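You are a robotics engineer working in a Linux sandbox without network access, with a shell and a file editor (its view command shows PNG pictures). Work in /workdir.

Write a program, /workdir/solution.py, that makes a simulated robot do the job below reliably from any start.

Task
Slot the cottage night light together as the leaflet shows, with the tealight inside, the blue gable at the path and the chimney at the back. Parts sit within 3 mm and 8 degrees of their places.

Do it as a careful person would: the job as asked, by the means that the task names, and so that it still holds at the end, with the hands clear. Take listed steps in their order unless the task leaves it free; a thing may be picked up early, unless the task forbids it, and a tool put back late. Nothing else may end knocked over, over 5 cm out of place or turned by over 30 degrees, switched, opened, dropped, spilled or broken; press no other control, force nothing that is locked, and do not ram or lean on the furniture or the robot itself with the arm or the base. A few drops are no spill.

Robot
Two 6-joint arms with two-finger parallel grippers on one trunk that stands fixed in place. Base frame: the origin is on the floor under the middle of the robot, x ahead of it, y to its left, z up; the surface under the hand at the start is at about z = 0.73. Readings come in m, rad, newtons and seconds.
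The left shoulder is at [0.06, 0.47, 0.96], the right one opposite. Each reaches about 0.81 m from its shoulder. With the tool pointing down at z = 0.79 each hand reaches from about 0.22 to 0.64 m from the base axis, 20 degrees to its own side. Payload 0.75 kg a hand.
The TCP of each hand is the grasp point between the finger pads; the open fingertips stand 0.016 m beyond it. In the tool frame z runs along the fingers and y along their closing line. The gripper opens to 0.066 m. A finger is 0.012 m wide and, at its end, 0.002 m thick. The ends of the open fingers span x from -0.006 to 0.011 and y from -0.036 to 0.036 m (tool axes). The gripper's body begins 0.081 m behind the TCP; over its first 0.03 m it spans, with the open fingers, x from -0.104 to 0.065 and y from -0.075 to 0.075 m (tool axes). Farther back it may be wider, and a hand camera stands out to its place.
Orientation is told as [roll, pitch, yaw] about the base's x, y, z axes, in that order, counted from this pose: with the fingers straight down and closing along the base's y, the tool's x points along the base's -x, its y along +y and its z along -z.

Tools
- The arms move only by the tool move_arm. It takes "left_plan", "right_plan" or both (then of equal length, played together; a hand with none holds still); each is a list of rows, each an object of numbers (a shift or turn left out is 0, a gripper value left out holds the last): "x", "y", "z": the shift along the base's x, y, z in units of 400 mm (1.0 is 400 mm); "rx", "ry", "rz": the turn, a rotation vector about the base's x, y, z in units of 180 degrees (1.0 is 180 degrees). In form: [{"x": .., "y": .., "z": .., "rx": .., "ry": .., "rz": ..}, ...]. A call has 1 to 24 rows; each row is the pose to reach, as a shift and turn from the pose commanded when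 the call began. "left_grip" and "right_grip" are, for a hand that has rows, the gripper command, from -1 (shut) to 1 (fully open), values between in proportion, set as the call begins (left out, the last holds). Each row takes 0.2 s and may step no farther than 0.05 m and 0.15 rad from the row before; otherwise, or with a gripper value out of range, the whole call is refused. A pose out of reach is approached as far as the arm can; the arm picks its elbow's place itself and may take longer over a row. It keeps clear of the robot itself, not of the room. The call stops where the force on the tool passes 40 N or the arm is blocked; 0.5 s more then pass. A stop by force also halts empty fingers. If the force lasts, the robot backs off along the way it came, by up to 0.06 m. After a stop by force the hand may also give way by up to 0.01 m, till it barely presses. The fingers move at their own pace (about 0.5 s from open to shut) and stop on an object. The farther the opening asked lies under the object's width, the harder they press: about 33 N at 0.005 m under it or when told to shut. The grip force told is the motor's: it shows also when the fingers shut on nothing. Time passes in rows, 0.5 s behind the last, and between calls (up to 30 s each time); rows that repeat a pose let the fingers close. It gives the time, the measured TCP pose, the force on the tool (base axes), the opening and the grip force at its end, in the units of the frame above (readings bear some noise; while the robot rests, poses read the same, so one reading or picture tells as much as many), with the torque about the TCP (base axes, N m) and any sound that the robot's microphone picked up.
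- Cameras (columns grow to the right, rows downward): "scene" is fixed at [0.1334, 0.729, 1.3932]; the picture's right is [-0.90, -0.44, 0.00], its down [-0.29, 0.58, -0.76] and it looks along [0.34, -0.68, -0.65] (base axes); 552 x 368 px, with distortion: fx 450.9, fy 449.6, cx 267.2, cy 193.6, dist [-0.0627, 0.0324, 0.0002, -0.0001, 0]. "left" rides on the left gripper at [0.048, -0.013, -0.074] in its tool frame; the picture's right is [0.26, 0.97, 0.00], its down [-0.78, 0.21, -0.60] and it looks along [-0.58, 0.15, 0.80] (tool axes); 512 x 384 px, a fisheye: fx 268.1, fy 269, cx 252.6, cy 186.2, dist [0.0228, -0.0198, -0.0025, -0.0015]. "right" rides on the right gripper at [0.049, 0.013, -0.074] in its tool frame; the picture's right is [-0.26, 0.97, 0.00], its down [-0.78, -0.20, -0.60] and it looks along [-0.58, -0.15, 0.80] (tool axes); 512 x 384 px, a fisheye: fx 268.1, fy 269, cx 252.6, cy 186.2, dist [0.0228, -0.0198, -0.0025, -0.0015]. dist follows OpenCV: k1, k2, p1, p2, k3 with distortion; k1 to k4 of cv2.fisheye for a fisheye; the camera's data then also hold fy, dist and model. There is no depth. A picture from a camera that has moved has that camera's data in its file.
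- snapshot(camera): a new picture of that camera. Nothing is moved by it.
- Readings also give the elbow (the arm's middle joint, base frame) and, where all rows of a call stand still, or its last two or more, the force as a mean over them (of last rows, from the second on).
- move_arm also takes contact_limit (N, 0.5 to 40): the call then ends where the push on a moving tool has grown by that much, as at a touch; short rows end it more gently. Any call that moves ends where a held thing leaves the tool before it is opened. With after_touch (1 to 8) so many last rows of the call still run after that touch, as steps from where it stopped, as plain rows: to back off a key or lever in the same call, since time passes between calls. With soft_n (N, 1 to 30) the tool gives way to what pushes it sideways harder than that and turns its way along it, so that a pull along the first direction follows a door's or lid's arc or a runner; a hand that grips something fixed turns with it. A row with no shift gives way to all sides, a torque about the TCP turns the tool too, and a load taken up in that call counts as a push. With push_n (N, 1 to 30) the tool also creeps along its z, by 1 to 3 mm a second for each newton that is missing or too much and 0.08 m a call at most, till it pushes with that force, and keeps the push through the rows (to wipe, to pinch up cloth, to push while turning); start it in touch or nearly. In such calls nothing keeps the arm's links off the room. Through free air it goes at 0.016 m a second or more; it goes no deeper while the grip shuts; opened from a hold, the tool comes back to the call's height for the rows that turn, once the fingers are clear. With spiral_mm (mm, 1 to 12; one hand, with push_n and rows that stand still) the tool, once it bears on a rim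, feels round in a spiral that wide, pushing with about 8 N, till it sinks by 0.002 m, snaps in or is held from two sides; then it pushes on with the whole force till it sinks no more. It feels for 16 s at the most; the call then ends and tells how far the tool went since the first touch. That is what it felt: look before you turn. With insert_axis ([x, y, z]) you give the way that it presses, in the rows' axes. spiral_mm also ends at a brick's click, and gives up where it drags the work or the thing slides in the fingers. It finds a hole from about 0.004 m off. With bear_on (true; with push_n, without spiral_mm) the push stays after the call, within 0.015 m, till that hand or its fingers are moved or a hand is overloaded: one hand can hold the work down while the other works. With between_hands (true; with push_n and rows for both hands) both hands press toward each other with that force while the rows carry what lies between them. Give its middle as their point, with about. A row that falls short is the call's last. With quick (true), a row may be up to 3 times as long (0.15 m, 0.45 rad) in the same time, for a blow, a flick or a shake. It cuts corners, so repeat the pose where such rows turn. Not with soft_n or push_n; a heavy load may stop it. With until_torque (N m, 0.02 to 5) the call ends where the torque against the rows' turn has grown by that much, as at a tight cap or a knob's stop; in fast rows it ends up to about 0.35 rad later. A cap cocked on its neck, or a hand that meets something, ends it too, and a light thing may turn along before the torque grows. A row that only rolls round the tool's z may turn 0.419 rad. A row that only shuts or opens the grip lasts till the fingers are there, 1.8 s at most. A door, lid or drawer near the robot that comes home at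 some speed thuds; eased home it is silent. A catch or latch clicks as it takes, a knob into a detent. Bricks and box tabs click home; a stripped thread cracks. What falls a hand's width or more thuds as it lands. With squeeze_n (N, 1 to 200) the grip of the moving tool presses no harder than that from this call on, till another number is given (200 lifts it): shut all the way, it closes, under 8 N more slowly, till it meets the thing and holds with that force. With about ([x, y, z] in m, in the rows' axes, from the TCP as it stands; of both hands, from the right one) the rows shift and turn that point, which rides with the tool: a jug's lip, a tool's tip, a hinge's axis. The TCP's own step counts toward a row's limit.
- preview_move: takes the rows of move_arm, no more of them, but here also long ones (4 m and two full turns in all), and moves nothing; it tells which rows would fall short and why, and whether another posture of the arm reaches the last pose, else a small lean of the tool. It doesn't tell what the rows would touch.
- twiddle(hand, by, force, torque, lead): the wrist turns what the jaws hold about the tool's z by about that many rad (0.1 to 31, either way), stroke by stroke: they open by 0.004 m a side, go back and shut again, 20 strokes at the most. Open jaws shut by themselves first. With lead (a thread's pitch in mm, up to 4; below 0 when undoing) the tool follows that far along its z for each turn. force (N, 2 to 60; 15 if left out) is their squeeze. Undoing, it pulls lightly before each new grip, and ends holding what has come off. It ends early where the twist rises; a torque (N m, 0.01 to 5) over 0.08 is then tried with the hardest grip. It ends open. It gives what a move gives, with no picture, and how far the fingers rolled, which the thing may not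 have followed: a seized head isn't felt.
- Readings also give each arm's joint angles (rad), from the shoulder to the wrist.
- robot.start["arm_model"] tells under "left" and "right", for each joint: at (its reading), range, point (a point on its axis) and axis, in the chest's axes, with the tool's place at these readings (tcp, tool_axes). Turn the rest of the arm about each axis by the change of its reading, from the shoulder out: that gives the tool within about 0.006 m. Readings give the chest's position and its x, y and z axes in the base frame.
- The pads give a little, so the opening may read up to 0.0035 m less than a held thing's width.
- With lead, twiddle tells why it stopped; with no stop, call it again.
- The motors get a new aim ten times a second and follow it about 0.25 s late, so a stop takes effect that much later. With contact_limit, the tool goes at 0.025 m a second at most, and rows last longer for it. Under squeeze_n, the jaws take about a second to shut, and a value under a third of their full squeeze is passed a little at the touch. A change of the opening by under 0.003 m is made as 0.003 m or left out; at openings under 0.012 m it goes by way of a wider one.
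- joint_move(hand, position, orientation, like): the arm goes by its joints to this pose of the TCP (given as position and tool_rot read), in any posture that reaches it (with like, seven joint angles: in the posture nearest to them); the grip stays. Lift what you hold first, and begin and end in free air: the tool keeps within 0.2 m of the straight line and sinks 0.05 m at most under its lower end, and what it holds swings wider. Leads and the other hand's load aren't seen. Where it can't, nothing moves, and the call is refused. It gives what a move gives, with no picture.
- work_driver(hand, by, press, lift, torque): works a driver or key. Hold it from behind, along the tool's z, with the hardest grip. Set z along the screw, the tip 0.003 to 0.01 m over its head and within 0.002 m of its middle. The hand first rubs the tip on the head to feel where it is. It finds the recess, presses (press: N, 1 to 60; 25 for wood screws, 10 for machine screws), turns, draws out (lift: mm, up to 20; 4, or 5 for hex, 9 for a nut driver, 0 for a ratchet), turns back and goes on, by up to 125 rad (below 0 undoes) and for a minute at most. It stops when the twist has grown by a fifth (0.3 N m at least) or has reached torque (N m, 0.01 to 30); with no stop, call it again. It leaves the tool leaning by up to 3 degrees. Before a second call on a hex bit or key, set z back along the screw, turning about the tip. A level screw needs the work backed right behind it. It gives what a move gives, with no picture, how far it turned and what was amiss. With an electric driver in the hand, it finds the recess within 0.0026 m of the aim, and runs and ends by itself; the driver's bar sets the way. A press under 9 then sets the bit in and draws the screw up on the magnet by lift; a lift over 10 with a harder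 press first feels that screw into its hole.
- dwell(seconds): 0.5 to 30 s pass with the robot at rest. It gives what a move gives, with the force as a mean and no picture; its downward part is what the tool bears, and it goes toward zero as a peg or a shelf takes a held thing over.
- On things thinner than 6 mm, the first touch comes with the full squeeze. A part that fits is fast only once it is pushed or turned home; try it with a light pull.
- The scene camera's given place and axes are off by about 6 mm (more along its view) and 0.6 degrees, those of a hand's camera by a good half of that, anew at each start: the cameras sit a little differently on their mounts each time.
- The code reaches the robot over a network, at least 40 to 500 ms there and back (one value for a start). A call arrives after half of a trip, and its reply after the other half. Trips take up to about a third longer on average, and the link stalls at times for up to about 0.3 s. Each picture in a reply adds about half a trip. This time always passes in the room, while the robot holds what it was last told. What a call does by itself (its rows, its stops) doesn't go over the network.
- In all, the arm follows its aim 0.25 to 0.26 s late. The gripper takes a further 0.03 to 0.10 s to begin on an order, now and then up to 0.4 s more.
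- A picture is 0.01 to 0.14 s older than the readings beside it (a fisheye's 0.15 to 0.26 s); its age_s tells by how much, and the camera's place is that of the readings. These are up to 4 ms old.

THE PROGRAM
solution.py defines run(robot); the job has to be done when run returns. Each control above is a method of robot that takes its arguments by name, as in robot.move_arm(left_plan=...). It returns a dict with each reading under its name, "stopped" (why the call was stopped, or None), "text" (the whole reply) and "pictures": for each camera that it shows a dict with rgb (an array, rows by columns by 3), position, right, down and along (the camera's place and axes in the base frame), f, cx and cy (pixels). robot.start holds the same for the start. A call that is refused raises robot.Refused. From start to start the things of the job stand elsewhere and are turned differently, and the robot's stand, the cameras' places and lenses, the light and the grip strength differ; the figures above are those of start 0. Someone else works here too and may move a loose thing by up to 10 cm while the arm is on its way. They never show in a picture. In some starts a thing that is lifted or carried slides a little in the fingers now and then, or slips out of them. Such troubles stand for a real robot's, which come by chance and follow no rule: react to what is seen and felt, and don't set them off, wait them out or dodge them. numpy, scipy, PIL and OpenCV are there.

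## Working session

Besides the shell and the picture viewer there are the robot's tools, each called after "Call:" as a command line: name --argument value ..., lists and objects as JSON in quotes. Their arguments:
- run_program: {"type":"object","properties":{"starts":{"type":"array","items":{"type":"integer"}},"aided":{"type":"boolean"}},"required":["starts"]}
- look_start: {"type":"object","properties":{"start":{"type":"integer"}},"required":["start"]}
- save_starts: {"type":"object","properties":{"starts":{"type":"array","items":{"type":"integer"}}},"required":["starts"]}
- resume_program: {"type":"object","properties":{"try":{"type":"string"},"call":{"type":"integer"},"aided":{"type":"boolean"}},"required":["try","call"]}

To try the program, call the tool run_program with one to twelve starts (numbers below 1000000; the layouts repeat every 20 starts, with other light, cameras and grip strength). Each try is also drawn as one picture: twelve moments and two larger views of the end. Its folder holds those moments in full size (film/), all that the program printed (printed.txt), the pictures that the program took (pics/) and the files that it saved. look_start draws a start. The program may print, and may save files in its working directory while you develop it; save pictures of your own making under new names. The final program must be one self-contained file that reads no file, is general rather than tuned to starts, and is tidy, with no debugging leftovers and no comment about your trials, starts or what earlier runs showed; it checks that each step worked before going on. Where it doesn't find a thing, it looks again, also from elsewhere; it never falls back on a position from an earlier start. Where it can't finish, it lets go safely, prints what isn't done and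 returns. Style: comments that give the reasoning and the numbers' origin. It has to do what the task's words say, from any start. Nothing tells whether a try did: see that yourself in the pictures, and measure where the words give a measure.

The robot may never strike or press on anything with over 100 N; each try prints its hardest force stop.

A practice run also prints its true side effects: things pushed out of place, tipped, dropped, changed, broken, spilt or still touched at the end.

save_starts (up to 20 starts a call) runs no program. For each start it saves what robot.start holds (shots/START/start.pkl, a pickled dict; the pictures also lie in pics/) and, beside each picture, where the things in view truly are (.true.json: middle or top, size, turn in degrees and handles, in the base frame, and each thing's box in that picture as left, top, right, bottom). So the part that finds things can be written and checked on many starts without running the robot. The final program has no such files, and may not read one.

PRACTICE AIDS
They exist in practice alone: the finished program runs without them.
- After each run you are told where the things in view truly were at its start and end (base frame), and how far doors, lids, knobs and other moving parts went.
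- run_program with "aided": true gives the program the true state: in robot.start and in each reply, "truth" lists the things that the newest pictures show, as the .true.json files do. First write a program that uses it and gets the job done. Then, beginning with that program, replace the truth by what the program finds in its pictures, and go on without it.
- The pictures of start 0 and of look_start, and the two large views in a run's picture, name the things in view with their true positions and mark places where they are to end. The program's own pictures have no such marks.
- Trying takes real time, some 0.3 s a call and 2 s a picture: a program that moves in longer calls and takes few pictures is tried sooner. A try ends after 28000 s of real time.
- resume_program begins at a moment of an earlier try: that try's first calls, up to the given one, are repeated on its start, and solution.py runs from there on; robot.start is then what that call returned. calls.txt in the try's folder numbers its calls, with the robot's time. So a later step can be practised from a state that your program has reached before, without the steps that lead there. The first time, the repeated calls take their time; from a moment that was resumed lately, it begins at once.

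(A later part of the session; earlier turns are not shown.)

```bash
cd /workdir; cat src/30_arm.py
```

```text
# ---------------------------------------------------------------------------------------------
# Kinematics, from robot.start["arm_model"]. All joints at 0 point the arm straight up.
# ---------------------------------------------------------------------------------------------

UPPER_ARM, FOREARM, HAND = np.array([0.0596, 0, 0.3]), 0.3, 0.1997
STRETCH = 0.592  # from shoulder to wrist; the robot gives up about 0.006 m farther out
# The joints' ranges less a margin for their errors. The wrist always bends one way and stays clear
# of straight, so the robot's own choice of joint angles is the one that is planned here.
LOWEST, HIGHEST = np.array([-2.0, -1.2, 0.3, -1.9, 0.3, -2.93]), np.array([2.0, 1.17, 2.75, 1.9, 2.1, 2.93])
DOWNWARD = np.diag([-1.0, 1, -1])  # the tool's axes at roll = pitch = yaw = 0


def about(axis, angle):
    """Rotations about y (axis 1) or z (axis 2) for any number of angles."""
    i, j = (axis + 1) % 3, (axis + 2) % 3
    R = np.zeros(np.shape(angle) + (3, 3))
    R[..., axis, axis] = 1
    R[..., i, i] = R[..., j, j] = np.cos(angle)
    R[..., j, i], R[..., i, j] = np.sin(angle), -np.sin(angle)
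    return R


JOINT_AXES = (2, 1, 1, 2, 1, 2)


def links(q):
    """Each link's rotation, the elbow and the wrist, seen from the shoulder."""
    turns = [about(2, q[..., 0])]
    for joint in range(1, 6):
        turns.append(turns[-1] @ about(JOINT_AXES[joint], q[..., joint]))
    elbow = turns[1] @ UPPER_ARM
    return turns, elbow, elbow + FOREARM * turns[2][..., 2]


def forward(q):
    turns, _, wrist = links(q)
    T = np.zeros(q.shape[:-1] + (4, 4))
    T[..., :3, :3], T[..., :3, 3], T[..., 3, 3] = turns[5], wrist + HAND * turns[5][..., 2], 1
    return T


def joint_twists(q):
    turns, elbow, wrist = links(q)
    axes = np.array([R[:, axis] for R, axis in zip(turns, JOINT_AXES)])
    return np.vstack([np.cross([0 * elbow, 0 * elbow, elbow, wrist, wrist, wrist], axes).T, axes.T])


def inverse(T):
    """The joint angles for poses seen from the shoulder; the elbow is straight where they lie too far."""
    x, y, z = np.moveaxis(T[..., :3, 3] - HAND * T[..., :3, 2], -1, 0)
    upper, crook = norm(UPPER_ARM), np.arctan2(UPPER_ARM[0], UPPER_ARM[2])
    bend = np.arccos(((x * x + y * y + z * z - upper ** 2 - FOREARM ** 2) / (2 * upper * FOREARM)).clip(-1, 1))
    waist = np.arctan2(y, x)
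    lift = np.arctan2(np.hypot(x, y), z) - np.arctan2(FOREARM * np.sin(bend), upper + FOREARM * np.cos(bend)) - crook
    M = np.swapaxes(about(2, waist) @ about(1, lift + bend + crook), -1, -2) @ T[..., :3, :3]
    return np.stack([waist, lift, bend + crook, np.arctan2(M[..., 1, 2], M[..., 0, 2]),
                     np.arccos(M[..., 2, 2].clip(-1, 1)), np.arctan2(M[..., 2, 1], -M[..., 2, 0])], -1)


def allowed(q, spare=0.0):
    """Whether the arm can stand so, with so many radians to spare at each joint."""
    turns, _, wrist = links(q)
    # The corners of the camera on the hand's back, which must keep off the forearm when the wrist bends far.
    corners = np.swapaxes(turns[2], -1, -2) @ turns[5] @ np.array([[-0.104, -0.104], [-0.03, 0.03], [0.05, 0.05]])
    clear = ((np.hypot(corners[..., 0, :], corners[..., 1, :]) > 0.05 + 0.1 * spare) | (corners[..., 2, :] > 0)).all(-1)
    return clear & (q > LOWEST + spare).all(-1) & (q < HIGHEST - spare).all(-1) & (norm(wrist) < STRETCH - 0.1 * spare)


def tool_pose(x, y, z, yaw=0.0, pitch=0.0, roll=0.0):
    return pose((x, y, z), Rotation.from_euler("xyz", [roll, pitch, yaw]).as_matrix() @ DOWNWARD)


class Chain(Frame):
    """The joints. Their zeros are off by up to some degrees; local holds those six offsets."""

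    angles = np.zeros(6)

    def absorb(self, change):
        self.local = self.local + change

    def true_angles(self, change):
        return self.angles + self.local + (0 if change is None else change[self.slot])

    def pose(self, change=None):
        return self.parent.pose(change) @ forward(self.true_angles(change))

    def twists(self, change=None):
        twists = self.parent.twists(change)
        twists[:, self.slot] = adjoint(self.parent.pose(change)) @ joint_twists(self.true_angles(change))
        return twists


# ---------------------------------------------------------------------------------------------
# A hand: its readings, its camera and its moves
# ---------------------------------------------------------------------------------------------

FULLY_OPEN = 0.066
STIFFNESS = 800  # N/m: how hard the hand presses down for the way that its command lies beyond it


class Trouble(Exception):
    """A step didn't work. The text says what was seen or felt."""


class Hopeless(Exception):
    """There is no use in trying again."""


class Hand:
    # What the model of the arm leaves unexplained, and the travel over which that changes.
    LEFT_OVER, LEFT_OVER_TRAVEL = spread(0.6, 0.6, 0.6, 0.12, 0.12, 0.12), 0.15
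    # Friction: a joint starts to move only when its command is this far (rad) ahead of it.
    PLAY = np.array([2.7, 14, 7.3, 2.4, 3.4, 2.3]) * 1e-3
    GAINS = np.array([43, 265, 227, 78, 37, 10.4])  # N m for each radian that a joint trails its command

    def __init__(self, robot, belief, name):
        self.robot, self.name, self.side = robot, name, 1 if name == "left" else -1
        self.origin = pose((0.06, 0.47 * self.side, 0.96))
        self.shoulder = Frame(belief, None, self.origin, spread(3, 3, 2, 0.2, 0.2, 0.2))
        self.chain = Chain(belief, self.shoulder, np.zeros(6), np.array([1.0, 0.5, 0.5, 2.5, 2.5, 2.5]) * DEG)
        self.tool = Frame(belief, self.chain, np.eye(4), self.LEFT_OVER)
        self.fingers = [Body(belief, "finger", finger_shape(side), self.tool) for side in (-1, 1)]
        self.housing = Body(belief, "gripper", housing_shape(), self.tool)
        self.limbs = [Body(belief, "arm", solid(sides), self.shoulder)
                      for sides in (((-30, 85), (-45, 45), (120, 330)), ((-32, 32), (-40, 40), (-30, 320)))]
        self.read(robot.start)
        data = robot.start["pictures"][name]
        given = pose(data["position"], Rotation.from_matrix(np.c_[data["right"], data["down"], data["along"]]).as_matrix())
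        self.camera = Frame(belief, self.tool, inv(self.origin @ forward(self.angles)) @ given,
                            spread(2.2, 2.2, 3.7, 0.35, 0.35, 0.35))
        self.lens, self.casts = Lens(data), []
        self.held = self.grasp = None
        self.partner = None
        self.command = None  # the commanded joint angles, while they are known
        self.bias = np.zeros(6)  # what the sag in middle() leaves over

    @property
    def angles(self):
        return self.chain.angles

    def read(self, reply):
        roll, pitch, yaw = reply[self.name + "_tool_rot"]
        angles = inverse(inv(self.origin) @ tool_pose(*reply[self.name + "_position"], yaw, pitch, roll))
        distance, angle = apart(forward(angles), forward(self.angles))
        self.chain.angles = angles
        kept = np.exp(-((distance + 0.1 * angle) / self.LEFT_OVER_TRAVEL) ** 1.5 - 0.005)
        self.tool.local = nudge(as_six(self.tool.local) * kept)
        self.tool.fade(kept)
        self.tool.loosen(self.LEFT_OVER * np.sqrt(1 - kept ** 2))
        self.opening, self.squeeze = max(reply[self.name + "_opening"], 0.0), reply[self.name + "_grasp_force"]
        for body, local in zip(self.fingers + self.limbs, self.finger_poses(self.opening) + self.limb_poses(angles)):
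            body.local = local

    def call(self, tool, **arguments):
        try:
            reply = getattr(self.robot, tool)(**arguments)
        except self.robot.Refused as refusal:
            raise Trouble(f"a move of the {self.name} arm was refused: {refusal}") from None
        self.read(reply)
        self.partner.read(reply)  # an arm at rest creeps by some millimetres
        return reply

    @staticmethod
    def finger_poses(opening):
        return [pose((0, side * opening / 2, 0)) for side in (-1, 1)]

    def limb_poses(self, angles):
        turns, elbow, _ = links(angles + self.chain.local)
        return [pose(turn=turns[1]), pose(elbow, turns[2])]

    def pose(self, angles=None):
        """Where the tool truly is, or would be at these readings."""
        return self.shoulder.pose() @ forward((self.angles if angles is None else angles) + self.chain.local) @ self.tool.local

    def angles_for(self, T):
        return inverse(inv(self.shoulder.pose()) @ T @ inv(self.tool.local)) - self.chain.local

    def gripper(self, T, opening):
        """The two fingers and the housing at a tool pose, as shapes with their poses."""
        poses = [T @ local for local in self.finger_poses(opening)] + [T]
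        return [(body.shape, T) for body, T in zip(self.fingers + [self.housing], poses)]

    def solids(self, angles=None, opening=None):
        """The gripper and the two links."""
        angles = self.angles if angles is None else angles
        limbs = [(body.shape, self.shoulder.pose() @ local) for body, local in zip(self.limbs, self.limb_poses(angles))]
        return self.gripper(self.pose(angles), self.opening if opening is None else opening) + limbs

    def load(self, angles=None):
        return [(self.held.shape, self.pose(angles) @ self.held.local)] if self.held else []

    def arrived(self, angles):
        """The arm's solids at the end of a way: with its load, or with the fingers open."""
        return self.solids(angles, None if self.held else FULLY_OPEN) + self.load(angles)

    def develop(self, rgb):
        if len(self.casts) < 7:
            self.casts.append(table_tint(rgb))
        return Picture(rgb, np.median(self.casts, axis=0), self.lens, self.camera)

    def snapshot(self):
        return self.develop(self.robot.snapshot(camera=self.name)["pictures"][self.name]["rgb"])

    def middle(self, angles):
        """The command that holds the joints here without leaning on their friction; the arm sags under its weight."""
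        _, elbow, wrist = links(angles)
        elbow, wrist = (about(2, -angles[0]) @ np.c_[elbow, wrist])[0]
        return angles + self.bias - np.array([0, 0.036 * wrist, 0.027 * (wrist - elbow), 0, 0, 0])

    def lead(self):
        return (self.command - self.middle(self.angles)).clip(-self.PLAY, self.PLAY)

    def learn(self, before):
        """After a free move: a joint that moved is at the end of its play, any other within it."""
        moved = self.angles - before
        expected = np.where(np.abs(moved) > 0.002, np.sign(moved) * self.PLAY, self.lead())
        self.bias += 0.2 * (self.command - self.middle(self.angles) - expected).clip(-0.006, 0.006)

    def take_over(self):
        """Rows count from the commanded pose, which isn't told; a joint move to where the hand is sets it."""
        self.command = self.angles  # what a stop leaves it at
        command = self.middle(self.angles)
        T = self.origin @ forward(command)
        self.call("joint_move", hand=self.name, position=T[:3, 3].tolist(),
                  orientation=Rotation.from_matrix(T[:3, :3] @ DOWNWARD).as_euler("xyz").tolist())
        self.command = command

    def send(self, commands, **options):
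        """Plays commanded joint angles, a row each, putting in rows where a step would be too long."""
        poses = [forward(self.command)]
        for T in forward(np.array(commands)):
            start = poses[-1]
            distance, angle = apart(start, T)
            count = int(max(distance / 0.048, angle / 0.145)) + 1
            poses += [between(start, T, (i + 1) / count) for i in range(count)]
        for first in range(0, len(poses) - 1, 24):
            start = poses[first]
            rows = [np.r_[(T[:3, 3] - start[:3, 3]) / 0.4, rot_vector(T[:3, :3] @ start[:3, :3].T) / np.pi]
                    for T in poses[first + 1:first + 25]]
            plan = [dict(zip(("x", "y", "z", "rx", "ry", "rz"), row.tolist())) for row in rows]
            reply = self.call("move_arm", **{self.name + "_plan": plan}, **options)
            if reply["stopped"]:
                self.take_over()
                raise Trouble(f"the {self.name} arm was stopped: {reply['stopped']}")
        self.command = np.array(commands[-1])

    def follow(self, path, rest=1, **options):
        """Moves through joint angles with each command ahead of its joint by the play, so that friction doesn't hold it back."""
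        last, lead, commands = self.angles, self.lead(), []
        for angles in path:
            moving = np.abs(angles - last) > 0.001  # less is within the noise of the readings
            lead = np.where(moving, np.sign(angles - last) * self.PLAY, lead)
            last = np.where(moving, angles, last)
            commands.append(self.middle(angles) + lead)
        self.send(commands + commands[-1:] * rest, **options)

    def line(self, T, step=0.015):
        """Joint angles along the straight way to a pose."""
        start = self.pose()
        distance, angle = apart(start, T)
        count = int(max(distance / step, angle / 0.08)) + 1
        path = self.angles_for(np.array([between(start, T, (i + 1) / count) for i in range(count)]))
        if not allowed(path, -0.04).all():
            raise Trouble(f"the {self.name} arm can't reach there")
        return path

    def slopes(self, point):
        """How a point that rides with the tool shifts, and how the tool turns, with each joint."""
        return adjoint(pose(-point) @ self.shoulder.pose()) @ joint_twists(self.angles + self.chain.local)

    def pressing(self):
        """About how many newtons the hand presses down: what the command leads by beyond the play."""
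        beyond = self.command - self.middle(self.angles) - self.lead()
        return -STIFFNESS * self.slopes(self.pose()[:3, 3])[2] @ beyond

    def settle(self, T, tip, within=0.5, force=4):
        """Brings the tip (a point in the tool's frame) to its place at T within so many millimetres, but
        stops when it presses down with that force.

        Only short calls are free of scatter, and turning the shoulder or the elbow back takes a long
        one. So the hand comes down in small steps, and the wrist makes up for small misses.
        """
        tolerance, tries = spread(within, within, 2.5 * within, within, within, 0.8 * within), 8
        while tries and self.pressing() < force:
            now, lead, touching = self.pose(), self.lead(), self.pressing() > 2
            miss = np.r_[carry(T, tip) - carry(now, tip), rot_vector(T[:3, :3] @ now[:3, :3].T)]
            if (np.abs(miss) < tolerance).all():
                break
            slopes, push = self.slopes(carry(now, tip)), 0
            tries -= touching or miss[2] > -tolerance[2]
            if touching and miss[2] < 0:
                # A command that merely lay lower would also press outward, so 1.5 N more are asked as torques.
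                push, miss[2] = -1.5 * slopes[2] / self.GAINS, 0
            miss[2] = max(miss[2], -0.004)
            used = np.ones(6, bool)
            while True:
                step = np.zeros(6)
                step[used] = np.linalg.lstsq(slopes[:, used] / tolerance[:, None], miss / tolerance, rcond=None)[0]
                slack = np.sign(step) * self.PLAY - lead
                worth = np.where(used, np.abs(step) / (0.0005 + 0.1 * np.abs(slack)), np.inf)
                if worth.min() >= 1 or used.sum() <= 2:
                    break
                used[np.argmin(worth)] = False
            before = self.angles
            self.send([self.command + 0.7 * step + 0.8 * slack * used + push])
            if (self.pose() - now)[2, 3] < 0.4 * miss[2] < 0:
                self.learn(before)

    def relax(self):
        """Takes the command back to where the hand is, so that it neither presses nor creeps."""
        self.send([self.middle(self.angles)] * 2)

    def grip(self, opening, **options):
        self.send([self.command] * 4, **{self.name + "_grip": float(np.clip(2 * opening / FULLY_OPEN - 1, -1, 1))}, **options)
```

```bash
cd /workdir; cat src/40_room.py
```

```text
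# ---------------------------------------------------------------------------------------------
# The room: what is in the way, how to get past it, and where to look from
# ---------------------------------------------------------------------------------------------

TABLE = 0.73
TRUNK = solid(((-50, 180), (-600, 600), (760, 840)), ((-25, 145), (385, 555), (840, 930)), ((-25, 145), (-555, -385), (840, 930)))
# From their foot: the leaflet on its stand, which leans back by 30 degrees, and other work beside it.
LEAFLET = Shape().block(box((0, 300), (-250, 300), (0,)) + box((170, 300), (-250, 300), (300,))).done()
CLUTTER = solid(((0, 200), (-800, -300), (0, 110)))


class Room:
    def __init__(self, robot):
        self.belief = Belief()
        self.random = np.random.default_rng(0)
        self.table = Frame(self.belief, None, flat(z=TABLE), spread(0, 0, 3, 0.1, 0.1, 0))
        self.hands = self.left, self.right = [Hand(robot, self.belief, name) for name in ("left", "right")]
        self.left.partner, self.right.partner = self.right, self.left
        self.base, self.racks, self.parts = make_kit(self.belief)
        self.trunk = Body(self.belief, "trunk", TRUNK)
        self.trunk.known = True
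        self.things = [self.base] + self.racks + self.parts
        self.ahead, self.aside = 0.53, 0.6  # so far the table is known to be free of fixtures
        self.margin = 0.045  # until the cameras have shown the arms' errors, which reach some centimetres
        self.surveyed, self.inspected = False, True

    def solids(self, without=()):
        """The things that stand somewhere."""
        held = [hand.held for hand in self.hands]
        return [(thing.shape, thing.pose()) for thing in self.things if thing.known and thing not in held + list(without)]

    def make_space(self, thing):
        """The leaflet and the other work stand behind whatever is found in front of them."""
        x, y, _ = carry(thing.pose(), thing.shape.corners).T
        self.ahead = x[np.abs(y) < 0.25].max(initial=self.ahead)
        self.aside = x[y < -0.25].max(initial=self.aside)

    def fixtures(self):
        return [(TRUNK, np.eye(4)), (LEAFLET, flat(self.ahead + 0.03, 0, TABLE)), (CLUTTER, flat(self.aside + 0.04, 0, TABLE))]

    def obstacles(self, hand):
        return self.solids() + self.fixtures() + hand.partner.solids() + hand.partner.load()

    @staticmethod
    def gap(moving, obstacles):
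        lowest = min(carry(T, shape.corners)[:, 2].min() for shape, T in moving)
        return min(lowest - TABLE, clearance(moving, obstacles))

    def route(self, hand, goal, obstacles):
        """Stops in joint space that lead to the goal past the obstacles, or None."""
        ends = [hand.angles, goal]

        def gap(angles):
            return self.gap(hand.solids(angles) + hand.load(angles), obstacles)
        tight = [(hand.pose(angles), gap(angles)) for angles in ends]

        def free(a, b):
            path = joint_line(a, b, 0.015)
            if not allowed(path, -0.04).all():
                return False
            for angles in self.random.permutation(path):
                # Where an end of the way is tight, the gap has to widen with the distance from it.
                needed = min(there - 0.002 + 0.2 * apart(T, hand.pose(angles))[0] for T, there in tight)
                if gap(angles) < min(self.margin, needed):
                    return False
            return True

        def raised(angles, height):
            """Higher up, and drawn toward the shoulder as far as the arm's reach needs it."""
            T = hand.pose(angles)
            inward = unit((hand.origin - T)[:3, 3] * (1, 1, 0))
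            tries = hand.angles_for(np.array([shifted(T, height * UP + pull * inward) for pull in np.arange(0, 0.1, 0.01)]))
            return tries[np.argmax(allowed(tries))]

        if free(*ends):
            return [goal]
        for height in (0.03, 0.06, 0.1, 0.15):
            top = max(T[2, 3] for T, _ in tight) + height
            for stops in ([raised(angles, height) for angles in ends],
                          [raised(angles, top - T[2, 3]) for angles, (T, _) in zip(ends, tight)]):
                if free(*stops) and free(ends[0], stops[0]) and free(stops[1], goal):
                    return stops + [goal]
        # Otherwise two trees of random stops grow from the ends until they meet.
        trees = [[[angles]] for angles in ends]
        for turn in range(160):
            mine, other = trees[turn % 2], trees[1 - turn % 2]
            parent = mine[self.random.integers(len(mine))]
            stop = raised(parent[-1], self.random.uniform(0, 0.08)) + self.random.normal(size=6) * (0.1, 0.08, 0.1, 0.15, 0.15, 0.3)
            if free(parent[-1], stop):
                mine.append(parent + [stop])
                for branch in other[::-1][:3]:
                    if free(stop, branch[-1]):
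                        first, second = (branch, mine[-1]) if turn % 2 else (mine[-1], branch)
                        return first[1:] + second[::-1]
        return None

    def travel(self, hand, goal, may_ask=True):
        """Takes the hand to these joint angles; the other arm makes way if it has to.

        An empty hand opens there, so that its fingers hide little from its camera.
        """
        blocked = may_ask and clearance(hand.arrived(goal), hand.partner.solids() + hand.partner.load()) < 0.012
        stops = None if blocked else self.route(hand, goal, self.obstacles(hand))
        if stops is None:
            if not may_ask:
                raise Trouble(f"no free way for the {hand.name} arm")
            self.go_home(hand.partner, may_ask=False)
            return self.travel(hand, goal, may_ask=False)
        path = [hand.angles]
        for stop in stops:
            # The arm trails its command and would cut a corner, unless it waits there for a row.
            path += list(joint_line(path[-1], stop, 0.04)) + [stop]
        before = path[-3] if len(path) > 3 else hand.angles
        hand.follow(path[1:], rest=0)
        hand.learn(before)
        if apart(hand.pose(), hand.pose(goal))[0] > 0.02:
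            hand.take_over()
            raise Trouble(f"the {hand.name} arm fell short of its goal")
        if not hand.held and hand.opening < FULLY_OPEN - 0.004:
            hand.grip(FULLY_OPEN)

    def make_way(self, hand, path):
        """Sends the other arm home if it is near any of these joint angles."""
        if min(clearance(hand.solids(angles), hand.partner.solids()) for angles in path) < NEAR:
            self.go_home(hand.partner, may_ask=False)

    def go_home(self, hand, may_ask=True):
        self.travel(hand, hand.angles_for(tool_pose(0.33, 0.36 * hand.side, 0.98)), may_ask)

    def viewpoint(self, hand, points, distances, dislike, targets=(), others=None, roam=False):
        """Joint angles from which the hand's camera sees most of the points.

        dislike rates lines of sight. The targets don't count as hiding the points. others are further
        solids to look past and to keep off; without them the other arm is taken to make way.
        With roam, a pose unlike the present one is preferred to a near one.
        """
        count, random = 5000, self.random
        centre = (points.min(0) + points.max(0)) / 2
        sight = unit(random.normal(size=(count, 3)))
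        sight[:, 2] = -np.abs(sight[:, 2])
        # The picture is free of the fingers from 6 to 27 degrees off the tool's axis.
        aim = unit(np.c_[random.uniform(-0.5, -0.1, count), random.uniform(-0.2, 0.2, count), np.ones(count)])
        poses = np.tile(np.eye(4), (count, 1, 1))
        poses[:, :3, :3] = axes_along(sight, random.normal(size=(count, 3))) @ np.swapaxes(axes_along(aim, X), 1, 2)
        distance = random.uniform(*distances, count)
        poses[:, :3, 3] = centre - sight * distance[:, None] - poses[:, :3, :3] @ hand.camera.local[:3, 3]
        angles = hand.angles_for(poses)
        cost = dislike(sight) + 2 * distance + (-0.1 if roam else 0.06) * norm(angles - hand.angles) + 0.1 * np.abs(angles[:, 3])
        cost[~allowed(angles, 0.06)] = np.inf
        obstacles, screens = self.solids() + self.fixtures(), self.solids(targets) + [(TRUNK, np.eye(4))] + (others or [])
        best, least, tried = None, np.inf, 0
        for i in np.argsort(cost)[:150]:
            if cost[i] >= least or tried == 25:
                break
            own = hand.arrived(angles[i])
            if self.gap(own, obstacles) < self.margin + 0.005 or clearance(own, others or []) < 0.035:
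                continue
            view = inv(poses[i] @ hand.camera.local)
            unseen = 1 - hand.lens.shows(carry(view, points), [(shape, view @ T) for shape, T in own + screens], 12).mean()
            tried += 1
            if cost[i] + 2 * unseen < least:
                best, least = angles[i], cost[i] + 2 * unseen
        return best

    def view(self, hand, points, distances, dislike, targets=()):
        """A picture of these points."""
        for farther in (1, 1.4, 2):
            angles = self.viewpoint(hand, points, np.multiply(distances, farther), dislike, targets)
            if angles is not None:
                break
        else:
            raise Trouble(f"no place for the {hand.name} camera to look from")
        if abs(hand.partner.pose()[1, 3] - points[:, 1].mean()) < 0.2:
            self.go_home(hand.partner)
        self.travel(hand, angles)
        return hand.snapshot()

    def see(self, pictures, wanted):
        """Corrects the belief by fresh pictures. Tells for each wanted body whether it showed where it
        should; one that is all but hidden and didn't show is left out."""
        verdicts = {}
        while wanted:
            fit = Fit(pictures, wanted)
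            for seed in (1, 2, 3):
                if any(fit.misses(body) for body in wanted):
                    fit = max(fit, Fit(pictures, wanted, seed), key=Fit.merit)
            missed = [body for body in wanted if fit.misses(body)]
            if not missed:
                fit.accept()
                return verdicts | {body: True for body in wanted if fit.support(body) >= Fit.ENOUGH}
            verdicts[min(missed, key=fit.support)] = False
            wanted = [body for body in wanted if body not in verdicts]
        return verdicts


def joint_line(a, b, step):
    """Joint angles from a to b, so close that no corner of the hand goes farther than step at a time."""
    poses = forward(np.linspace(a, b, 9))
    corners = carry(poses, [(0, 0, 0.06), (0.1, 0, -0.1), (-0.1, 0, -0.1)])
    count = int(max(8 * norm(np.diff(corners, axis=0)).max() / step, np.abs(b - a).max() / (3.3 * step))) + 1
    return np.linspace(a, b, count + 1)[1:]


def axes_along(z, hint):
    y = unit(np.cross(z, hint))
    return np.stack([np.cross(y, z), y, z], -1)


def outline(bodies, count=60):
    """Some points on the bodies' edges, in the room."""
    return np.vstack([carry(body.pose(), body.shape.points[::len(body.shape.points) * len(bodies) // count + 1]) for body in bodies])


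def from_above(degrees, bearing=None, weight=1.0):
    """Rates lines of sight by how far they are from looking down so steeply, and along a bearing either way."""
    def dislike(sight):
        cost = np.abs(np.arcsin(-sight[:, 2]) - degrees * DEG)
        if bearing is not None:
            cost = cost + 0.7 * (1 - np.abs(unit(sight[:, :2]) @ unit(bearing[:2])))
        return weight * cost
    return dislike
```

```bash
cd /workdir; cat src/50_find.py
```

```text
# ---------------------------------------------------------------------------------------------
# Finding things: colours tell where to look, edges tell whether it is the thing and how it lies
# ---------------------------------------------------------------------------------------------

LOOKOUTS = [(0.44, -0.28), (0.62, -0.3), (0.38, 0.0), (0.6, -0.05), (0.4, -0.46), (0.42, 0.3), (0.6, 0.25), (0.27, -0.15)]
IN_SLOT = spread(0.7, 0.7, 0.3, 1.5, 0.5, 0.7)  # the play of a panel in its slot
KNOCKED = spread(1.2, 1.2, 1, 1.5, 1.5, 1.5)  # how far a touch may shift a part that is in its place
NUDGED = spread(1.5, 1.5, 0, 0, 0, 0.7)  # how far a board may slide when something on it is handled


def top_view(room, picture, area, cell, z):
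    """The picture laid onto a level plane: the places of its cells, their colours, and which of them show."""
    grid = np.stack(np.meshgrid(*(np.arange(*span, cell) for span in area), [z], indexing="ij"), -1)[:, :, 0]
    view = inv(picture.camera.pose())
    points = carry(view, grid)
    screens = room.solids([room.base] + room.racks) + [solid for hand in room.hands for solid in hand.solids() + hand.load()]
    coarse = points[1::3, 1::3]
    shown = picture.lens.shows(coarse.reshape(-1, 3), [(shape, view @ T) for shape, T in screens]).reshape(coarse.shape[:2])
    shown = cv2.resize(cv2.erode(shown.astype(np.uint8), np.ones((3, 3))), grid.shape[1::-1], interpolation=cv2.INTER_NEAREST)
    return grid, sample(picture.rgb, picture.lens.pixels(points)), shown > 0


def evidence(rgb, shown, paint, cell):
    """For each cell 0.75 where it has this paint, -0.25 where it has another, and 0 where it doesn't show."""
    like = np.minimum(2 * likeness(tint(rgb), paint), 1)
    if paint in (WHITE, BLACK):
        # They have the table's tint, and are told by being lighter or darker than most around them.
        light = rgb.mean(-1).clip(0, 255).astype(np.uint8)
        light[~shown] = np.median(light[shown])
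        ratio = (light + 8.0) / (cv2.medianBlur(light, int(0.07 / cell) | 1) + 8.0)
        like *= ((ratio - 1.06) / 0.12 if paint == WHITE else (0.8 - ratio) / 0.15).clip(0, 1)
    return ((like - 0.25) * shown).astype(np.float32)


def resting(thing, down):
    """The thing as it rests on z = 0 with that side down, its middle over the origin."""
    turn = swing(down, -UP) if down[2] < 0.99 else rot(np.pi * X)
    corners = thing.shape.corners @ turn.T
    return pose(-np.r_[(corners.min(0) + corners.max(0))[:2] / 2, corners[:, 2].min()], turn)


def sightings(room, picture, thing, down, spot):
    """Poses near a spot where the picture has each of the thing's paints in its place and not around it.

    Gives (score, pose), best first. A part is taken to rest half a rack's height above the table.
    """
    board, size, shape = thing not in room.parts, thing.shape.radius, thing.shape
    rest = shifted(resting(thing, down), (TABLE + (0 if board else RACK_HEIGHT / 2)) * UP)
    z, cell = carry(rest, np.zeros(3) if board else shape.middle)[2], max(0.0012, size / 35)
    eye = picture.camera.pose()[:3, 3] - spot * (1, 1, 0)
    grid, rgb, shown = top_view(room, picture, [(c - 1.5 * size - 0.045, c + 1.5 * size + 0.045) for c in spot[:2]], cell, z)
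    if shown.mean() < 0.1:
        return []
    signs = [evidence(rgb, shown, paint, cell) for paint in thing.paints]
    patches = [carry(rest, shape.points[(shape.surfaces == paint).any(1)]) for paint in thing.paints]
    ring = max(3, int(0.2 * size / cell))
    found = []
    for yaw in [0] if thing.round and abs(down[2]) > 0.9 else np.arange(0, 180, 6) if board else np.arange(0, 360, 15):
        rays = [carry(at(0, 0, 0, yaw), patch) - eye for patch in patches]
        cells = [np.round((eye + ray * (z - eye[2]) / ray[:, 2:])[:, 1::-1] / cell).astype(np.int32) for ray in rays]
        half = np.abs(np.vstack(cells)).max() + ring + 1
        covered, scores = np.zeros((2 * half + 1,) * 2, np.uint8), 0
        for sign, corners in list(zip(signs, cells))[::-1]:  # a later paint lies on top of an earlier one
            inside = cv2.fillConvexPoly(0 * covered, cv2.convexHull(corners + half), 1) & ~covered
            covered = covered | inside
            outside = cv2.dilate(inside, np.ones((2 * ring + 1,) * 2, np.uint8)) & ~covered
            template = inside / (inside.sum() + 1) - outside / (outside.sum() + 1)
            scores = scores + cv2.filter2D(sign, -1, template, borderType=cv2.BORDER_CONSTANT) / len(signs)
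        for _ in range(2):
            i, j = np.unravel_index(np.argmax(scores), scores.shape)
            if scores[i, j] > 0.2:
                found.append((scores[i, j], flat(*grid[i, j, :2], 0, yaw * DEG) @ rest))
            cv2.circle(scores, (int(j), int(i)), int(half), 0, -1)
    return sorted(found, key=lambda sighting: -sighting[0])


def distinct(poses, count, distance, angle):
    """The first few poses that differ from each other by so much."""
    kept = []
    for T in poses:
        if len(kept) < count and all(d > distance or a > angle for d, a in (apart(T, other) for other in kept)):
            kept.append(T)
    return kept


def floor(room, points):
    """The height of the table, or of a board on it, under each point."""
    heights = np.full(len(points), TABLE)
    for board in room.racks + [room.base]:
        if board.known:
            over = (np.abs(carry(inv(board.pose()), points)[:, :2]) < board.shape.corners.max(0)[:2]).all(1)
            heights[over] = TABLE - board.shape.corners[:, 2].min()
    return heights


def laid_down(room, thing, T):
    """The pose that the thing takes when it is let down from T; on a board's edge it leans."""
    points = carry(T, thing.shape.probes)
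    heights, middle = floor(room, points), points.mean(0)
    if np.ptp(heights) > 0:
        # It rests on that face of its hull, with the floor taken off, that lies under its middle.
        planes = ConvexHull(points - middle - heights[:, None] * UP).equations
        planes = planes[planes[:, 2] < -0.5]
        T = pose(middle, swing(-planes[np.argmax(-planes[:, 3] / planes[:, 2]), :3], UP)) @ shifted(T, -middle)
    return shifted(T, (heights - carry(T, thing.shape.probes)[:, 2]).max() * UP)


def stand(room, thing, T, across=3.5, around=7):
    """Puts the thing at a pose where it rests, with so many millimetres and degrees of doubt."""
    points = carry(T, thing.shape.probes)
    parent, doubt = room.table, spread(across, across, 0.6, 1, 1, around)
    if thing not in room.parts:
        doubt = spread(8, 8, 0.5, 0.4, 0.4, 3)
    elif np.ptp(floor(room, points)) > 0:
        doubt = spread(across, across, 2.5, 5, 5, around)
    elif points[:, 2].min() > TABLE + RACK_HEIGHT / 2:
        parent = min(room.racks + [room.base], key=lambda board: board.shape.distance(carry(inv(board.pose()), points)).min())
    thing.attach(parent, inv(parent.pose()) @ T, np.zeros(6))
    thing.loosen(doubt, pose(thing.middle()))


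def guesses(room, picture, thing, spot, downs):
    """The poses in which the thing may rest near a spot."""
    sighted = [T for down in downs
               for T in distinct([T for _, T in sightings(room, picture, thing, down, spot)], 2, 0.015, 0.45)]
    if thing not in room.parts:
        return [T @ twin for T in sighted for twin in thing.twins]
    poses = []
    for T in sighted:
        # It may be just on or just off a board. Whatever height that gives, it stays on its line of sight.
        middle, ray = carry(T, thing.shape.middle), picture.camera.pose()[:3, 3] - carry(T, thing.shape.middle)
        options = [laid_down(room, thing, shifted(T, 0.008 * way)) for way in (0 * X, X, -X, Y, -Y)]
        if thing.round:  # a peg may be in a rack's hole
            options.append(shifted(options[0], thing.shape.corners[:, 2].min() * UP))
        offsets = [middle - carry(option, thing.shape.middle) for option in options]
        poses += distinct([shifted(option, by - by[2] * ray / ray[2]) for option, by in zip(options, offsets)], 4, 0.004, 0.17)
    return [T for T in poses if carry(T, thing.shape.corners)[:, 2].min() > TABLE - 0.004]


def best_fit(room, picture, thing, spot, downs):
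    """Tries the thing, a rack along with its panels, in the ways that it may lie near the spot; leaves it at the best."""
    panels = [part for part in room.parts if part.racked and part.home[0] is thing]
    for part in panels:
        part.attach(*part.home, IN_SLOT)
    best, place, most = None, None, -np.inf
    for T, seed in product(guesses(room, picture, thing, spot, downs), (0, 1)):
        stand(room, thing, T)
        fit = Fit([picture], [thing] + panels, seed)
        merit = fit.merit() + 100 * worth(fit, thing)
        if fit.count(thing)[1] > 12 and merit > most:
            best, place, most = fit, T, merit
    if best:
        stand(room, thing, place)
    return best


def worth(fit, thing):
    """From 0 to 1: how sure it is that the fit has found this thing. Each of its paints has to show."""
    return min(fit.support(thing), *(0.4 + fit.support(thing, paint) for paint in thing.paints)) if fit else 0


def agreement(room, picture, thing, T):
    """Pieces of edge that show where the pose T puts them, less those that don't."""
    view = inv(picture.camera.pose())
    screens = room.solids([thing]) + [solid for hand in room.hands for solid in hand.solids()] + [(thing.shape, T)]
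    edges = Edges(picture, thing.shape, view @ T, [(shape, view @ place) for shape, place in screens])
    if not len(edges.uv):
        return 0
    edges.search(3)
    return edges.telling @ np.where((edges.scores * (np.abs(edges.offsets) < 1.2)).max(1) > 0.15, 1, -1)


def confirm(room, hand, thing, distances, picture):
    """Looks from the side: that shows how high the thing lies and, for roof and pot, which way round."""
    lead = 0.0
    for look in range(5):
        if thing.double is not None:
            lead += agreement(room, picture, thing, thing.pose()) - agreement(room, picture, thing, thing.pose() @ thing.double)
            if lead < 0:
                thing.attach(thing.parent, thing.local @ thing.double, spread(2, 2, 2, 2, 2, 2))
                room.see([picture], [thing])
                lead = -lead
        if look == 4 or look and (thing.double is None or lead > 15):  # the few edges that differ have all shown once
            break
        bearing = rot(room.random.uniform(0, np.pi) * UP) @ X
        picture = room.view(hand, outline([thing]), distances, from_above(35 if thing.double is not None else 45, bearing), [thing])
        if not room.see([picture], [thing]).get(thing) or worth(Fit([picture], [thing]), thing) < 0.55:
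            return False
    return True


def examine(room, thing, spot, downs):
    """Takes a close look at a spot; tells whether the thing is there."""
    hand = room.left if spot[1] > 0.02 else room.right
    size = thing.shape.radius
    distances = (0.13 + 0.6 * size, 0.18 + size)
    picture = room.view(hand, spot + size * BEARINGS[BEARINGS[:, 2] >= 0] * (0.8, 0.8, 0.2), distances, from_above(72))
    fit = best_fit(room, picture, thing, spot, downs)
    if worth(fit, thing) < 0.6:  # the best of many tries needs more than an expected place does
        return False
    fit.accept()
    for body in fit.wanted:
        body.known = True
    if thing in room.parts:
        sight = unit(thing.middle() - hand.camera.pose()[:3, 3])
        thing.loosen(spread(0, 0, 3, 0, 0, 0), pose(thing.middle(), axes_along(sight, X)))
        thing.known = confirm(room, hand, thing, distances, picture)
    if thing.known:
        room.make_space(thing)
    return thing.known


def still_there(room, thing):
    """Looks at the thing's last place from up to three sides."""
    hand = room.left if thing.middle()[1] > 0.02 else room.right
    size, start = thing.shape.radius, room.random.uniform(0, np.pi)
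    for turn, steep in enumerate((70, 35, 45) if thing not in room.parts else (45, 35, 70)):
        bearing = rot((start + turn * 60 * DEG) * UP) @ X
        picture = room.view(hand, outline([thing]), (0.12 + 0.6 * size, 0.16 + size), from_above(steep, bearing), [thing])
        if worth(Fit([picture], [thing]), thing) > 0.55 and room.see([picture], [thing]).get(thing):
            return True
        thing.loosen(KNOCKED)
    return False


def hints(room, picture, thing, downs):
    """Spots that may be the thing, each with its worth."""
    eye, step = picture.camera.pose()[:3, 3], 0.08 + thing.shape.radius
    tiles = np.array(list(product(np.arange(0.22, 0.8, step), np.arange(-0.56, 0.6, step), [TABLE])))
    tiles = tiles[picture.lens.shows(carry(inv(picture.camera.pose()), tiles), border=-60) & (norm(tiles - eye) < 0.45)]
    sighted = [one for tile in tiles for down in downs[:2] for one in sightings(room, picture, thing, down, tile)]
    spots = []
    for T in distinct([pose(carry(T, thing.shape.middle)) for _, T in sorted(sighted, key=lambda one: -one[0])], 4, step / 2, 1):
        fit = best_fit(room, picture, thing, T[:3, 3], downs)
        if fit:
            spots.append((worth(fit, thing), carry(thing.pose(fit.root @ fit.x), thing.shape.middle)))
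    return spots


def search(room, things, near, fallen=False):
    """Finds things, beginning where they are expected. fallen lets them lie in any way from the first."""
    for thing in things:
        thing.known = False
    lookouts = [near[:2]] + sorted(LOOKOUTS, key=lambda spot: norm(np.subtract(spot, near[:2])))
    for second_round in (False, True):
        tried = []
        for x, y in lookouts:
            wanted = {thing: thing.downs if fallen or second_round or thing.round else thing.downs[:1]
                      for thing in things if not thing.known}
            if not wanted:
                return
            points = np.array([(x + i, y + j, TABLE + 0.02) for i, j in product((-0.09, -0.03, 0.03, 0.09), repeat=2)])
            bearing = rot(room.random.uniform(0, np.pi) * UP) @ X
            picture = room.view(room.left if y > 0.02 else room.right, points, (0.25, 0.32), from_above(68, bearing, 0.5))
            found = [(*hint, thing) for thing, downs in wanted.items() for hint in hints(room, picture, thing, downs)]
            for sure, spot, thing in sorted(found, key=lambda hint: -hint[0]):
                new = all(other is not thing or norm((spot - place)[:2]) > 0.03 for other, place in tried)
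                if new and not thing.known and sure > (0.45 if second_round else 0.62):
                    tried.append((thing, spot))
                    examine(room, thing, spot, wanted[thing])
    missing = [thing.name for thing in things if not thing.known]
    if missing:
        raise Trouble("couldn't find the " + " and the ".join(missing))
```

```bash
cd /workdir; cat src/60_plan.py
```

```text
# ---------------------------------------------------------------------------------------------
# Planning: which hand holds a thing how, so that it can both take it and set it down
# ---------------------------------------------------------------------------------------------

HOVER = 0.014  # how far above a thing the fingertips pause for a look
CARRIED = 0.022  # and how far above its mates a part does, which may have slid in the fingers


def strain(hand, poses, upright=2):
    """Rates tool poses; near the ends of its joints or of its reach the arm is less exact."""
    angles = hand.angles_for(poses)
    near_ends = (np.exp((LOWEST - angles) / 0.12) + np.exp((angles - HIGHEST) / 0.12)).sum(-1)
    stretched = np.exp((norm(links(angles)[2]) - STRETCH) / 0.015)
    cost = near_ends + stretched + 0.1 * np.abs(angles[..., 3]) + 0.03 * np.abs(angles[..., 5]) + upright * (1 + poses[..., 2, 2])
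    return np.where(allowed(angles, 0.02), cost, np.inf)


def tools_of(grasps):
    return np.array([grasp.tool for grasp in grasps]).reshape(-1, 4, 4)


def way_out(thing, T, grasp, axial=False):
    """The way by which the fingers come to the thing at T and leave it, and how long that is up to the hovering.

    It is as near to straight up as their closing line allows; for a makeshift grasp it is their own axis.
    """
    tool = T @ grasp.tool
    way = -tool[:3, 2] if axial or grasp.makeshift else unit(UP - tool[2, 1] * tool[:3, 1])
    return way, ((carry(T, thing.shape.corners) - carry(tool, PINCH)) @ way).max() + HOVER


def shaft(hand, tool, way, length, opening, obstacles):
    """The least gap around the hand on a straight way from a tool pose; -1 if it can't go that way."""
    path = hand.angles_for(np.array([shifted(tool, far * way) for far in np.linspace(0, length, int(length / 0.015) + 2)]))
    if not allowed(path, 0.01).all():
        return -1.0
    return min(Room.gap(hand.solids(angles, opening), obstacles) for angles in path)


def crowding(gap):
    """Rates a gap; the hand is placed to about a millimetre."""
    return np.inf if gap < 0.0011 else 0.004 / gap


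def room_to_put(room, hand, part, grasp, goal):
    way, length = way_out(part, goal, grasp)
    return shaft(hand, goal @ grasp.tool, way, max(length, part.entry + CARRIED), grasp.opening, room.solids([part]) + room.fixtures())


def off_centre(grasps):
    """Held beside its middle, a part turns more easily."""
    return 12 * norm(carry(tools_of(grasps), [PINCH])[:, 0, :2])


def choose(room, part, goals=None, dislike=0):
    """The hand, the grasp and the one of the goals (poses of the part, with a cost for each) that suit best, or None.

    Without goals it is only to be picked up, to be passed to the other hand.
    """
    start, obstacles = part.pose(), room.solids([part]) + room.fixtures()
    askew = np.abs((start @ tools_of(part.grasps))[:, 2, 1])  # of the closing line; best is level
    grasps = [grasp for grasp, slope in zip(part.grasps, askew) if slope < 0.75 and (goals is None or not grasp.makeshift)]
    if not grasps or goals is not None and not len(goals):
        return None
    takes = start @ tools_of(grasps)
    costs = np.array([strain(hand, takes) + 3 * np.abs(takes[:, 2, 1]) for hand in room.hands])[:, None]
    if goals is None:
        costs += [0 if grasp.makeshift else 2 for grasp in grasps]
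    else:
        usable = np.isfinite(costs).any((0, 1))
        grasps, takes, costs = [grasp for grasp, use in zip(grasps, usable) if use], takes[usable], costs[..., usable]
        puts = np.array(goals)[:, None] @ tools_of(grasps)
        costs = costs + [strain(hand, puts) for hand in room.hands] + off_centre(grasps) + np.reshape(dislike, (-1, 1))
    costs += room.random.uniform(0, 0.3 * part.failures, costs.shape)  # after a failure, try it another way
    checked = {}

    def once(hand, tool, gap):
        key = hand, tuple(tool.round(4).ravel())  # a round part has the same tool poses many times over
        if key not in checked:
            checked[key] = crowding(gap())
        return checked[key]

    best, least = None, np.inf
    for index in np.argsort(costs, axis=None):
        h, g, k = np.unravel_index(index, costs.shape)
        hand, grasp, cost = room.hands[h], grasps[k], costs[h, g, k]
        if cost >= least - 0.2 or len(checked) > (400 if best is None else 60):
            break
        cost += once(hand, takes[k], lambda: shaft(hand, takes[k], *way_out(part, start, grasp), grasp.opening, obstacles))
        if cost < least and goals is not None:
            cost += once(hand, puts[g, k], lambda: room_to_put(room, hand, part, grasp, goals[g]))
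        if cost < least:
            best, least = (hand, grasp, g), cost
    return best


def best_goal(room, hand, part, grasp, goals):
    """Which of the goals the hand can best take the part to with this grasp, or None.

    A gap may be a millimetre narrower here than it had to be when the grasp was chosen.
    """
    costs = strain(hand, np.array(goals).reshape(-1, 4, 4) @ grasp.tool)
    costs[np.argsort(costs)[24:]] = np.inf
    for g in np.nonzero(np.isfinite(costs))[0]:
        costs[g] += crowding(room_to_put(room, hand, part, grasp, goals[g]) + 0.001)
    return np.argmin(costs) if np.isfinite(costs).any() else None


def seats(room, part):
    return room.base.pose() @ part.seat @ part.twins


def slotting_grasps(room, hand, part):
    """The grasps with which this hand can slot the part in, best first."""
    grasps, goals = [grasp for grasp in part.grasps if not grasp.makeshift], seats(room, part)
    costs = strain(hand, goals[:, None] @ tools_of(grasps)) + off_centre(grasps)
    for k in np.argsort(costs.min(0))[:np.isfinite(costs.min(0)).sum()]:
        if room_to_put(room, hand, part, grasps[k], goals[np.argmin(costs[:, k])]) > 0.002:
            yield grasps[k]


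def both_fit(hand, part, first, second):
    """Whether two hands can hold the part with these grasps, and each come and go along its fingers."""
    def sweep(grasp):
        way, length = way_out(part, np.eye(4), grasp, axial=True)
        return [solid for far in (0, length / 2, length) for solid in hand.gripper(shifted(grasp.tool, far * way), grasp.opening)]
    return all(clearance(sweep(moving), hand.gripper(still.tool, still.width)) > 0.004 for moving, still in ((first, second), (second, first)))


def meeting(room, giver, grasp):
    """A pose in the air at which the other hand can take the held part with this grasp, or None."""
    part, taker, count = giver.held, giver.partner, 6000
    poses = np.tile(np.eye(4), (count, 1, 1))
    poses[:, :3, :3] = Rotation.from_quat(room.random.normal(size=(count, 4))).as_matrix()
    poses[:, :3, 3] = room.random.uniform((0.3, -0.1, 0.8), (0.47, 0.1, 1.0), (count, 3)) - poses[:, :3, :3] @ part.shape.middle
    legs = [(hand, its, *way_out(part, np.eye(4), its, axial=True)) for hand, its in ((giver, giver.grasp), (taker, grasp))]
    costs = sum(strain(hand, poses @ shifted(its.tool, far * way), 0) for hand, its, way, length in legs for far in (0, length + 0.01))
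    costs += 8 * poses[:, 2, 3]  # low down, a fall does least harm
    obstacles = room.solids() + room.fixtures()
    for T in poses[np.argsort(costs)[:min(40, np.isfinite(costs).sum())]]:
        arms = [[solid for far in (0, length) for solid in hand.solids(hand.angles_for(T @ shifted(its.tool, far * way)), its.opening)]
                for hand, its, way, length in legs]
        if room.gap(arms[0] + arms[1] + [(part.shape, T)], obstacles) > 0.02 and all(
                clearance(one[3:5] + one[8:], other) > 0.02 for one, other in (arms, arms[::-1])):
            return T
    return None


def passing(room, giver):
    """The grasp with which the other hand should take over the held part, and where.

    If it can't slot the part in with any that is free, it holds it so that the giver can take it back.
    """
    part, taker = giver.held, giver.partner
    direct = (grasp for grasp in slotting_grasps(room, taker, part) if both_fit(giver, part, giver.grasp, grasp))
    wanted = [grasp for hand in (giver, taker) for grasp in islice(slotting_grasps(room, hand, part), 0, 40, 8)]
    spare = [grasp for grasp in room.random.permutation(part.grasps) if grasp.makeshift]
    relayed = (grasp for grasp in spare if both_fit(giver, part, giver.grasp, grasp) and any(both_fit(giver, part, grasp, last) for last in wanted))
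    for grasp in chain(islice(direct, 12), islice(relayed, 30)):
        T = meeting(room, giver, grasp)
        if T is not None:
            return grasp, T
    raise Trouble(f"no way to pass the {part.name} to the other hand")


def base_gap(way, body):
    """How near the base comes to a body, seen from above, on a way that is given as its poses."""
    points = (carry(body.pose(), body.shape.probes) - way[:, None, :3, 3]) @ way[:, :3, :3]
    return (np.abs(points[..., :2]) - (0.12, 0.08)).max(-1).min(-1)


def building_site(room):
    """Where the base has to lie for the arms to reach all its slots from above: close to the robot,
    its path to the right, and as far to the left as the rack there allows, up to y = 0.05."""
    sites = np.array([flat(0.345, y, TABLE + BASE_HEIGHT) for y in np.arange(0.05, -0.03, -0.002)])
    return sites[np.argmax(base_gap(sites, room.racks[0]) > 0.009)]


def loose_parts(room):
    return [part for part in room.parts if part.known and not (part.racked or part.seated or any(hand.held is part for hand in room.hands))]


def base_way(room):
    """The base's poses on its way to the site. It is turned where there is most room for that."""
    start, site = room.base.pose(), building_site(room)
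    best, least = None, np.inf
    for x, y in [start[:2, 3], site[:2, 3], *product((0.35, 0.38, 0.41), np.arange(-0.08, 0.1, 0.01))]:
        stops = [start, shifted(start, (x - start[0, 3], y - start[1, 3], 0)), flat(x, y, site[2, 3]), site]
        lengths = [distance + 0.12 * angle for distance, angle in map(apart, stops, stops[1:])]
        way = np.array([between(a, b, share) for a, b, length in zip(stops, stops[1:], lengths)
                        for share in np.linspace(0, 1, int(length / 0.012) + 2)[1:]])
        gaps = np.min([base_gap(way, rack) for rack in room.racks], axis=0)
        ends = np.minimum(norm(way[:, :2, 3] - start[:2, 3]), norm(way[:, :2, 3] - site[:2, 3]))
        cost = (sum(lengths) + 2 * max(x - 0.41, 0) * lengths[1] / 0.05 + 30 * (np.minimum(0.02, 0.008 + 0.3 * ends) - gaps).max().clip(0)
                + 0.15 * sum(base_gap(way, part).min() < 0.02 for part in loose_parts(room)))
        if cost < least:
            best, least = way, cost
    return best


def base_hold(room, way):
    """The free hand and the grasp that can take the base farthest along its way, and how far that is."""
    base, obstacles = room.base, room.solids([room.base]) + room.fixtures()
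    tools = np.concatenate([base.pose()[None], way])[:, None] @ tools_of(base.grasps)
    options = []
    for hand in room.hands:
        costs = np.maximum.accumulate(strain(hand, tools))
        counts = (costs < 2).sum(0) - 1
        options += [(costs[count, k] + 0.002 / (grasp.opening - grasp.width) - 0.2 * count + room.random.uniform(0, 0.3 * base.failures),
                     count, hand, k) for k, (grasp, count) in enumerate(zip(base.grasps, counts)) if count > 0 and not hand.held]
    for _, count, hand, k in sorted(options, key=lambda option: option[0])[:60]:
        grasp = base.grasps[k]
        if shaft(hand, tools[0, k], UP, 0.03, grasp.opening, obstacles) > 0.003 and all(
                Room.gap(hand.solids(hand.angles_for(T), grasp.width), obstacles) > 0.004 for T in tools[1:count + 1, k]):
            return hand, grasp, count
    raise Trouble("no way to take hold of the base")


def free_spots(room, part, down, way, spins):
    """Poses in which the part rests with that side down: on level ground, and off the base's way."""
    rest = resting(part, down)
    rim = carry(rest, part.shape.corners) * (1, 1, 0)
    rim = rim[ConvexHull(rim[:, :2]).vertices]
    rim = np.vstack([rim + 0.008 * unit(rim), 0.5 * rim])
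    spots = np.array([flat(x, y) @ spin for x, y in product(np.arange(0.3, 0.62, 0.02), np.arange(-0.46, 0.47, 0.02))
                      for spin in spins])
    points = carry(spots, rim)
    heights = floor(room, points.reshape(-1, 3)).reshape(len(spots), -1)
    free = (np.ptp(heights, axis=1) == 0) & (points[..., 0].min(1) > 0.28)  # the table's edge may be at 0.265
    free &= norm(carry(room.racks[1].pose(), RACK_HOLE)[:2] - spots[:, :2, 3]) > norm(rim).max() + 0.004
    for T in way:
        free &= (np.abs(carry(inv(T), points)[..., :2]) > (0.14, 0.1)).any(-1).all(-1)
    spots[:, 2, 3] = heights[:, 0]
    return spots[free] @ rest


def roomiest(room, part, spots, costs, count):
    """The best of these spots and their costs, with more for little room around them."""
    order = np.argsort(costs)[:min(600, np.isfinite(costs).sum())]
    others = room.solids([part] + room.racks) + room.fixtures()
    gaps = np.array([clearance([(part.shape, T)], others) for T in spots[order]]).clip(1e-6)
    costs = costs[order] + np.where(gaps > 0.015, 0.03 / gaps, np.inf)
    best = np.argsort(costs)[:min(count, np.isfinite(costs).sum())]
    return spots[order[best]], costs[best]


def parking_spots(room, part, way):
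    """Upright poses near the part from which it can go on to its seat, and a cost for each."""
    spots = free_spots(room, part, -UP, way, SPINS[:1] if part.round else SPINS)
    goals = building_site(room) @ part.seat @ part.twins
    tools = tools_of([grasp for grasp in part.grasps if grasp.tool[2, 2] < -0.5 and not grasp.makeshift])
    onward = np.min([(strain(hand, spots[:, None] @ tools) + strain(hand, goals[:, None] @ tools).min(0)).min(1)
                     for hand in room.hands], axis=0)
    spots, costs = roomiest(room, part, spots, onward + 3 * norm(spots[:, :3, 3] - part.middle()), 12 if part.round else 200)
    return (spots[:, None] @ part.twins).reshape(-1, 4, 4), np.repeat(costs, len(part.twins))
```

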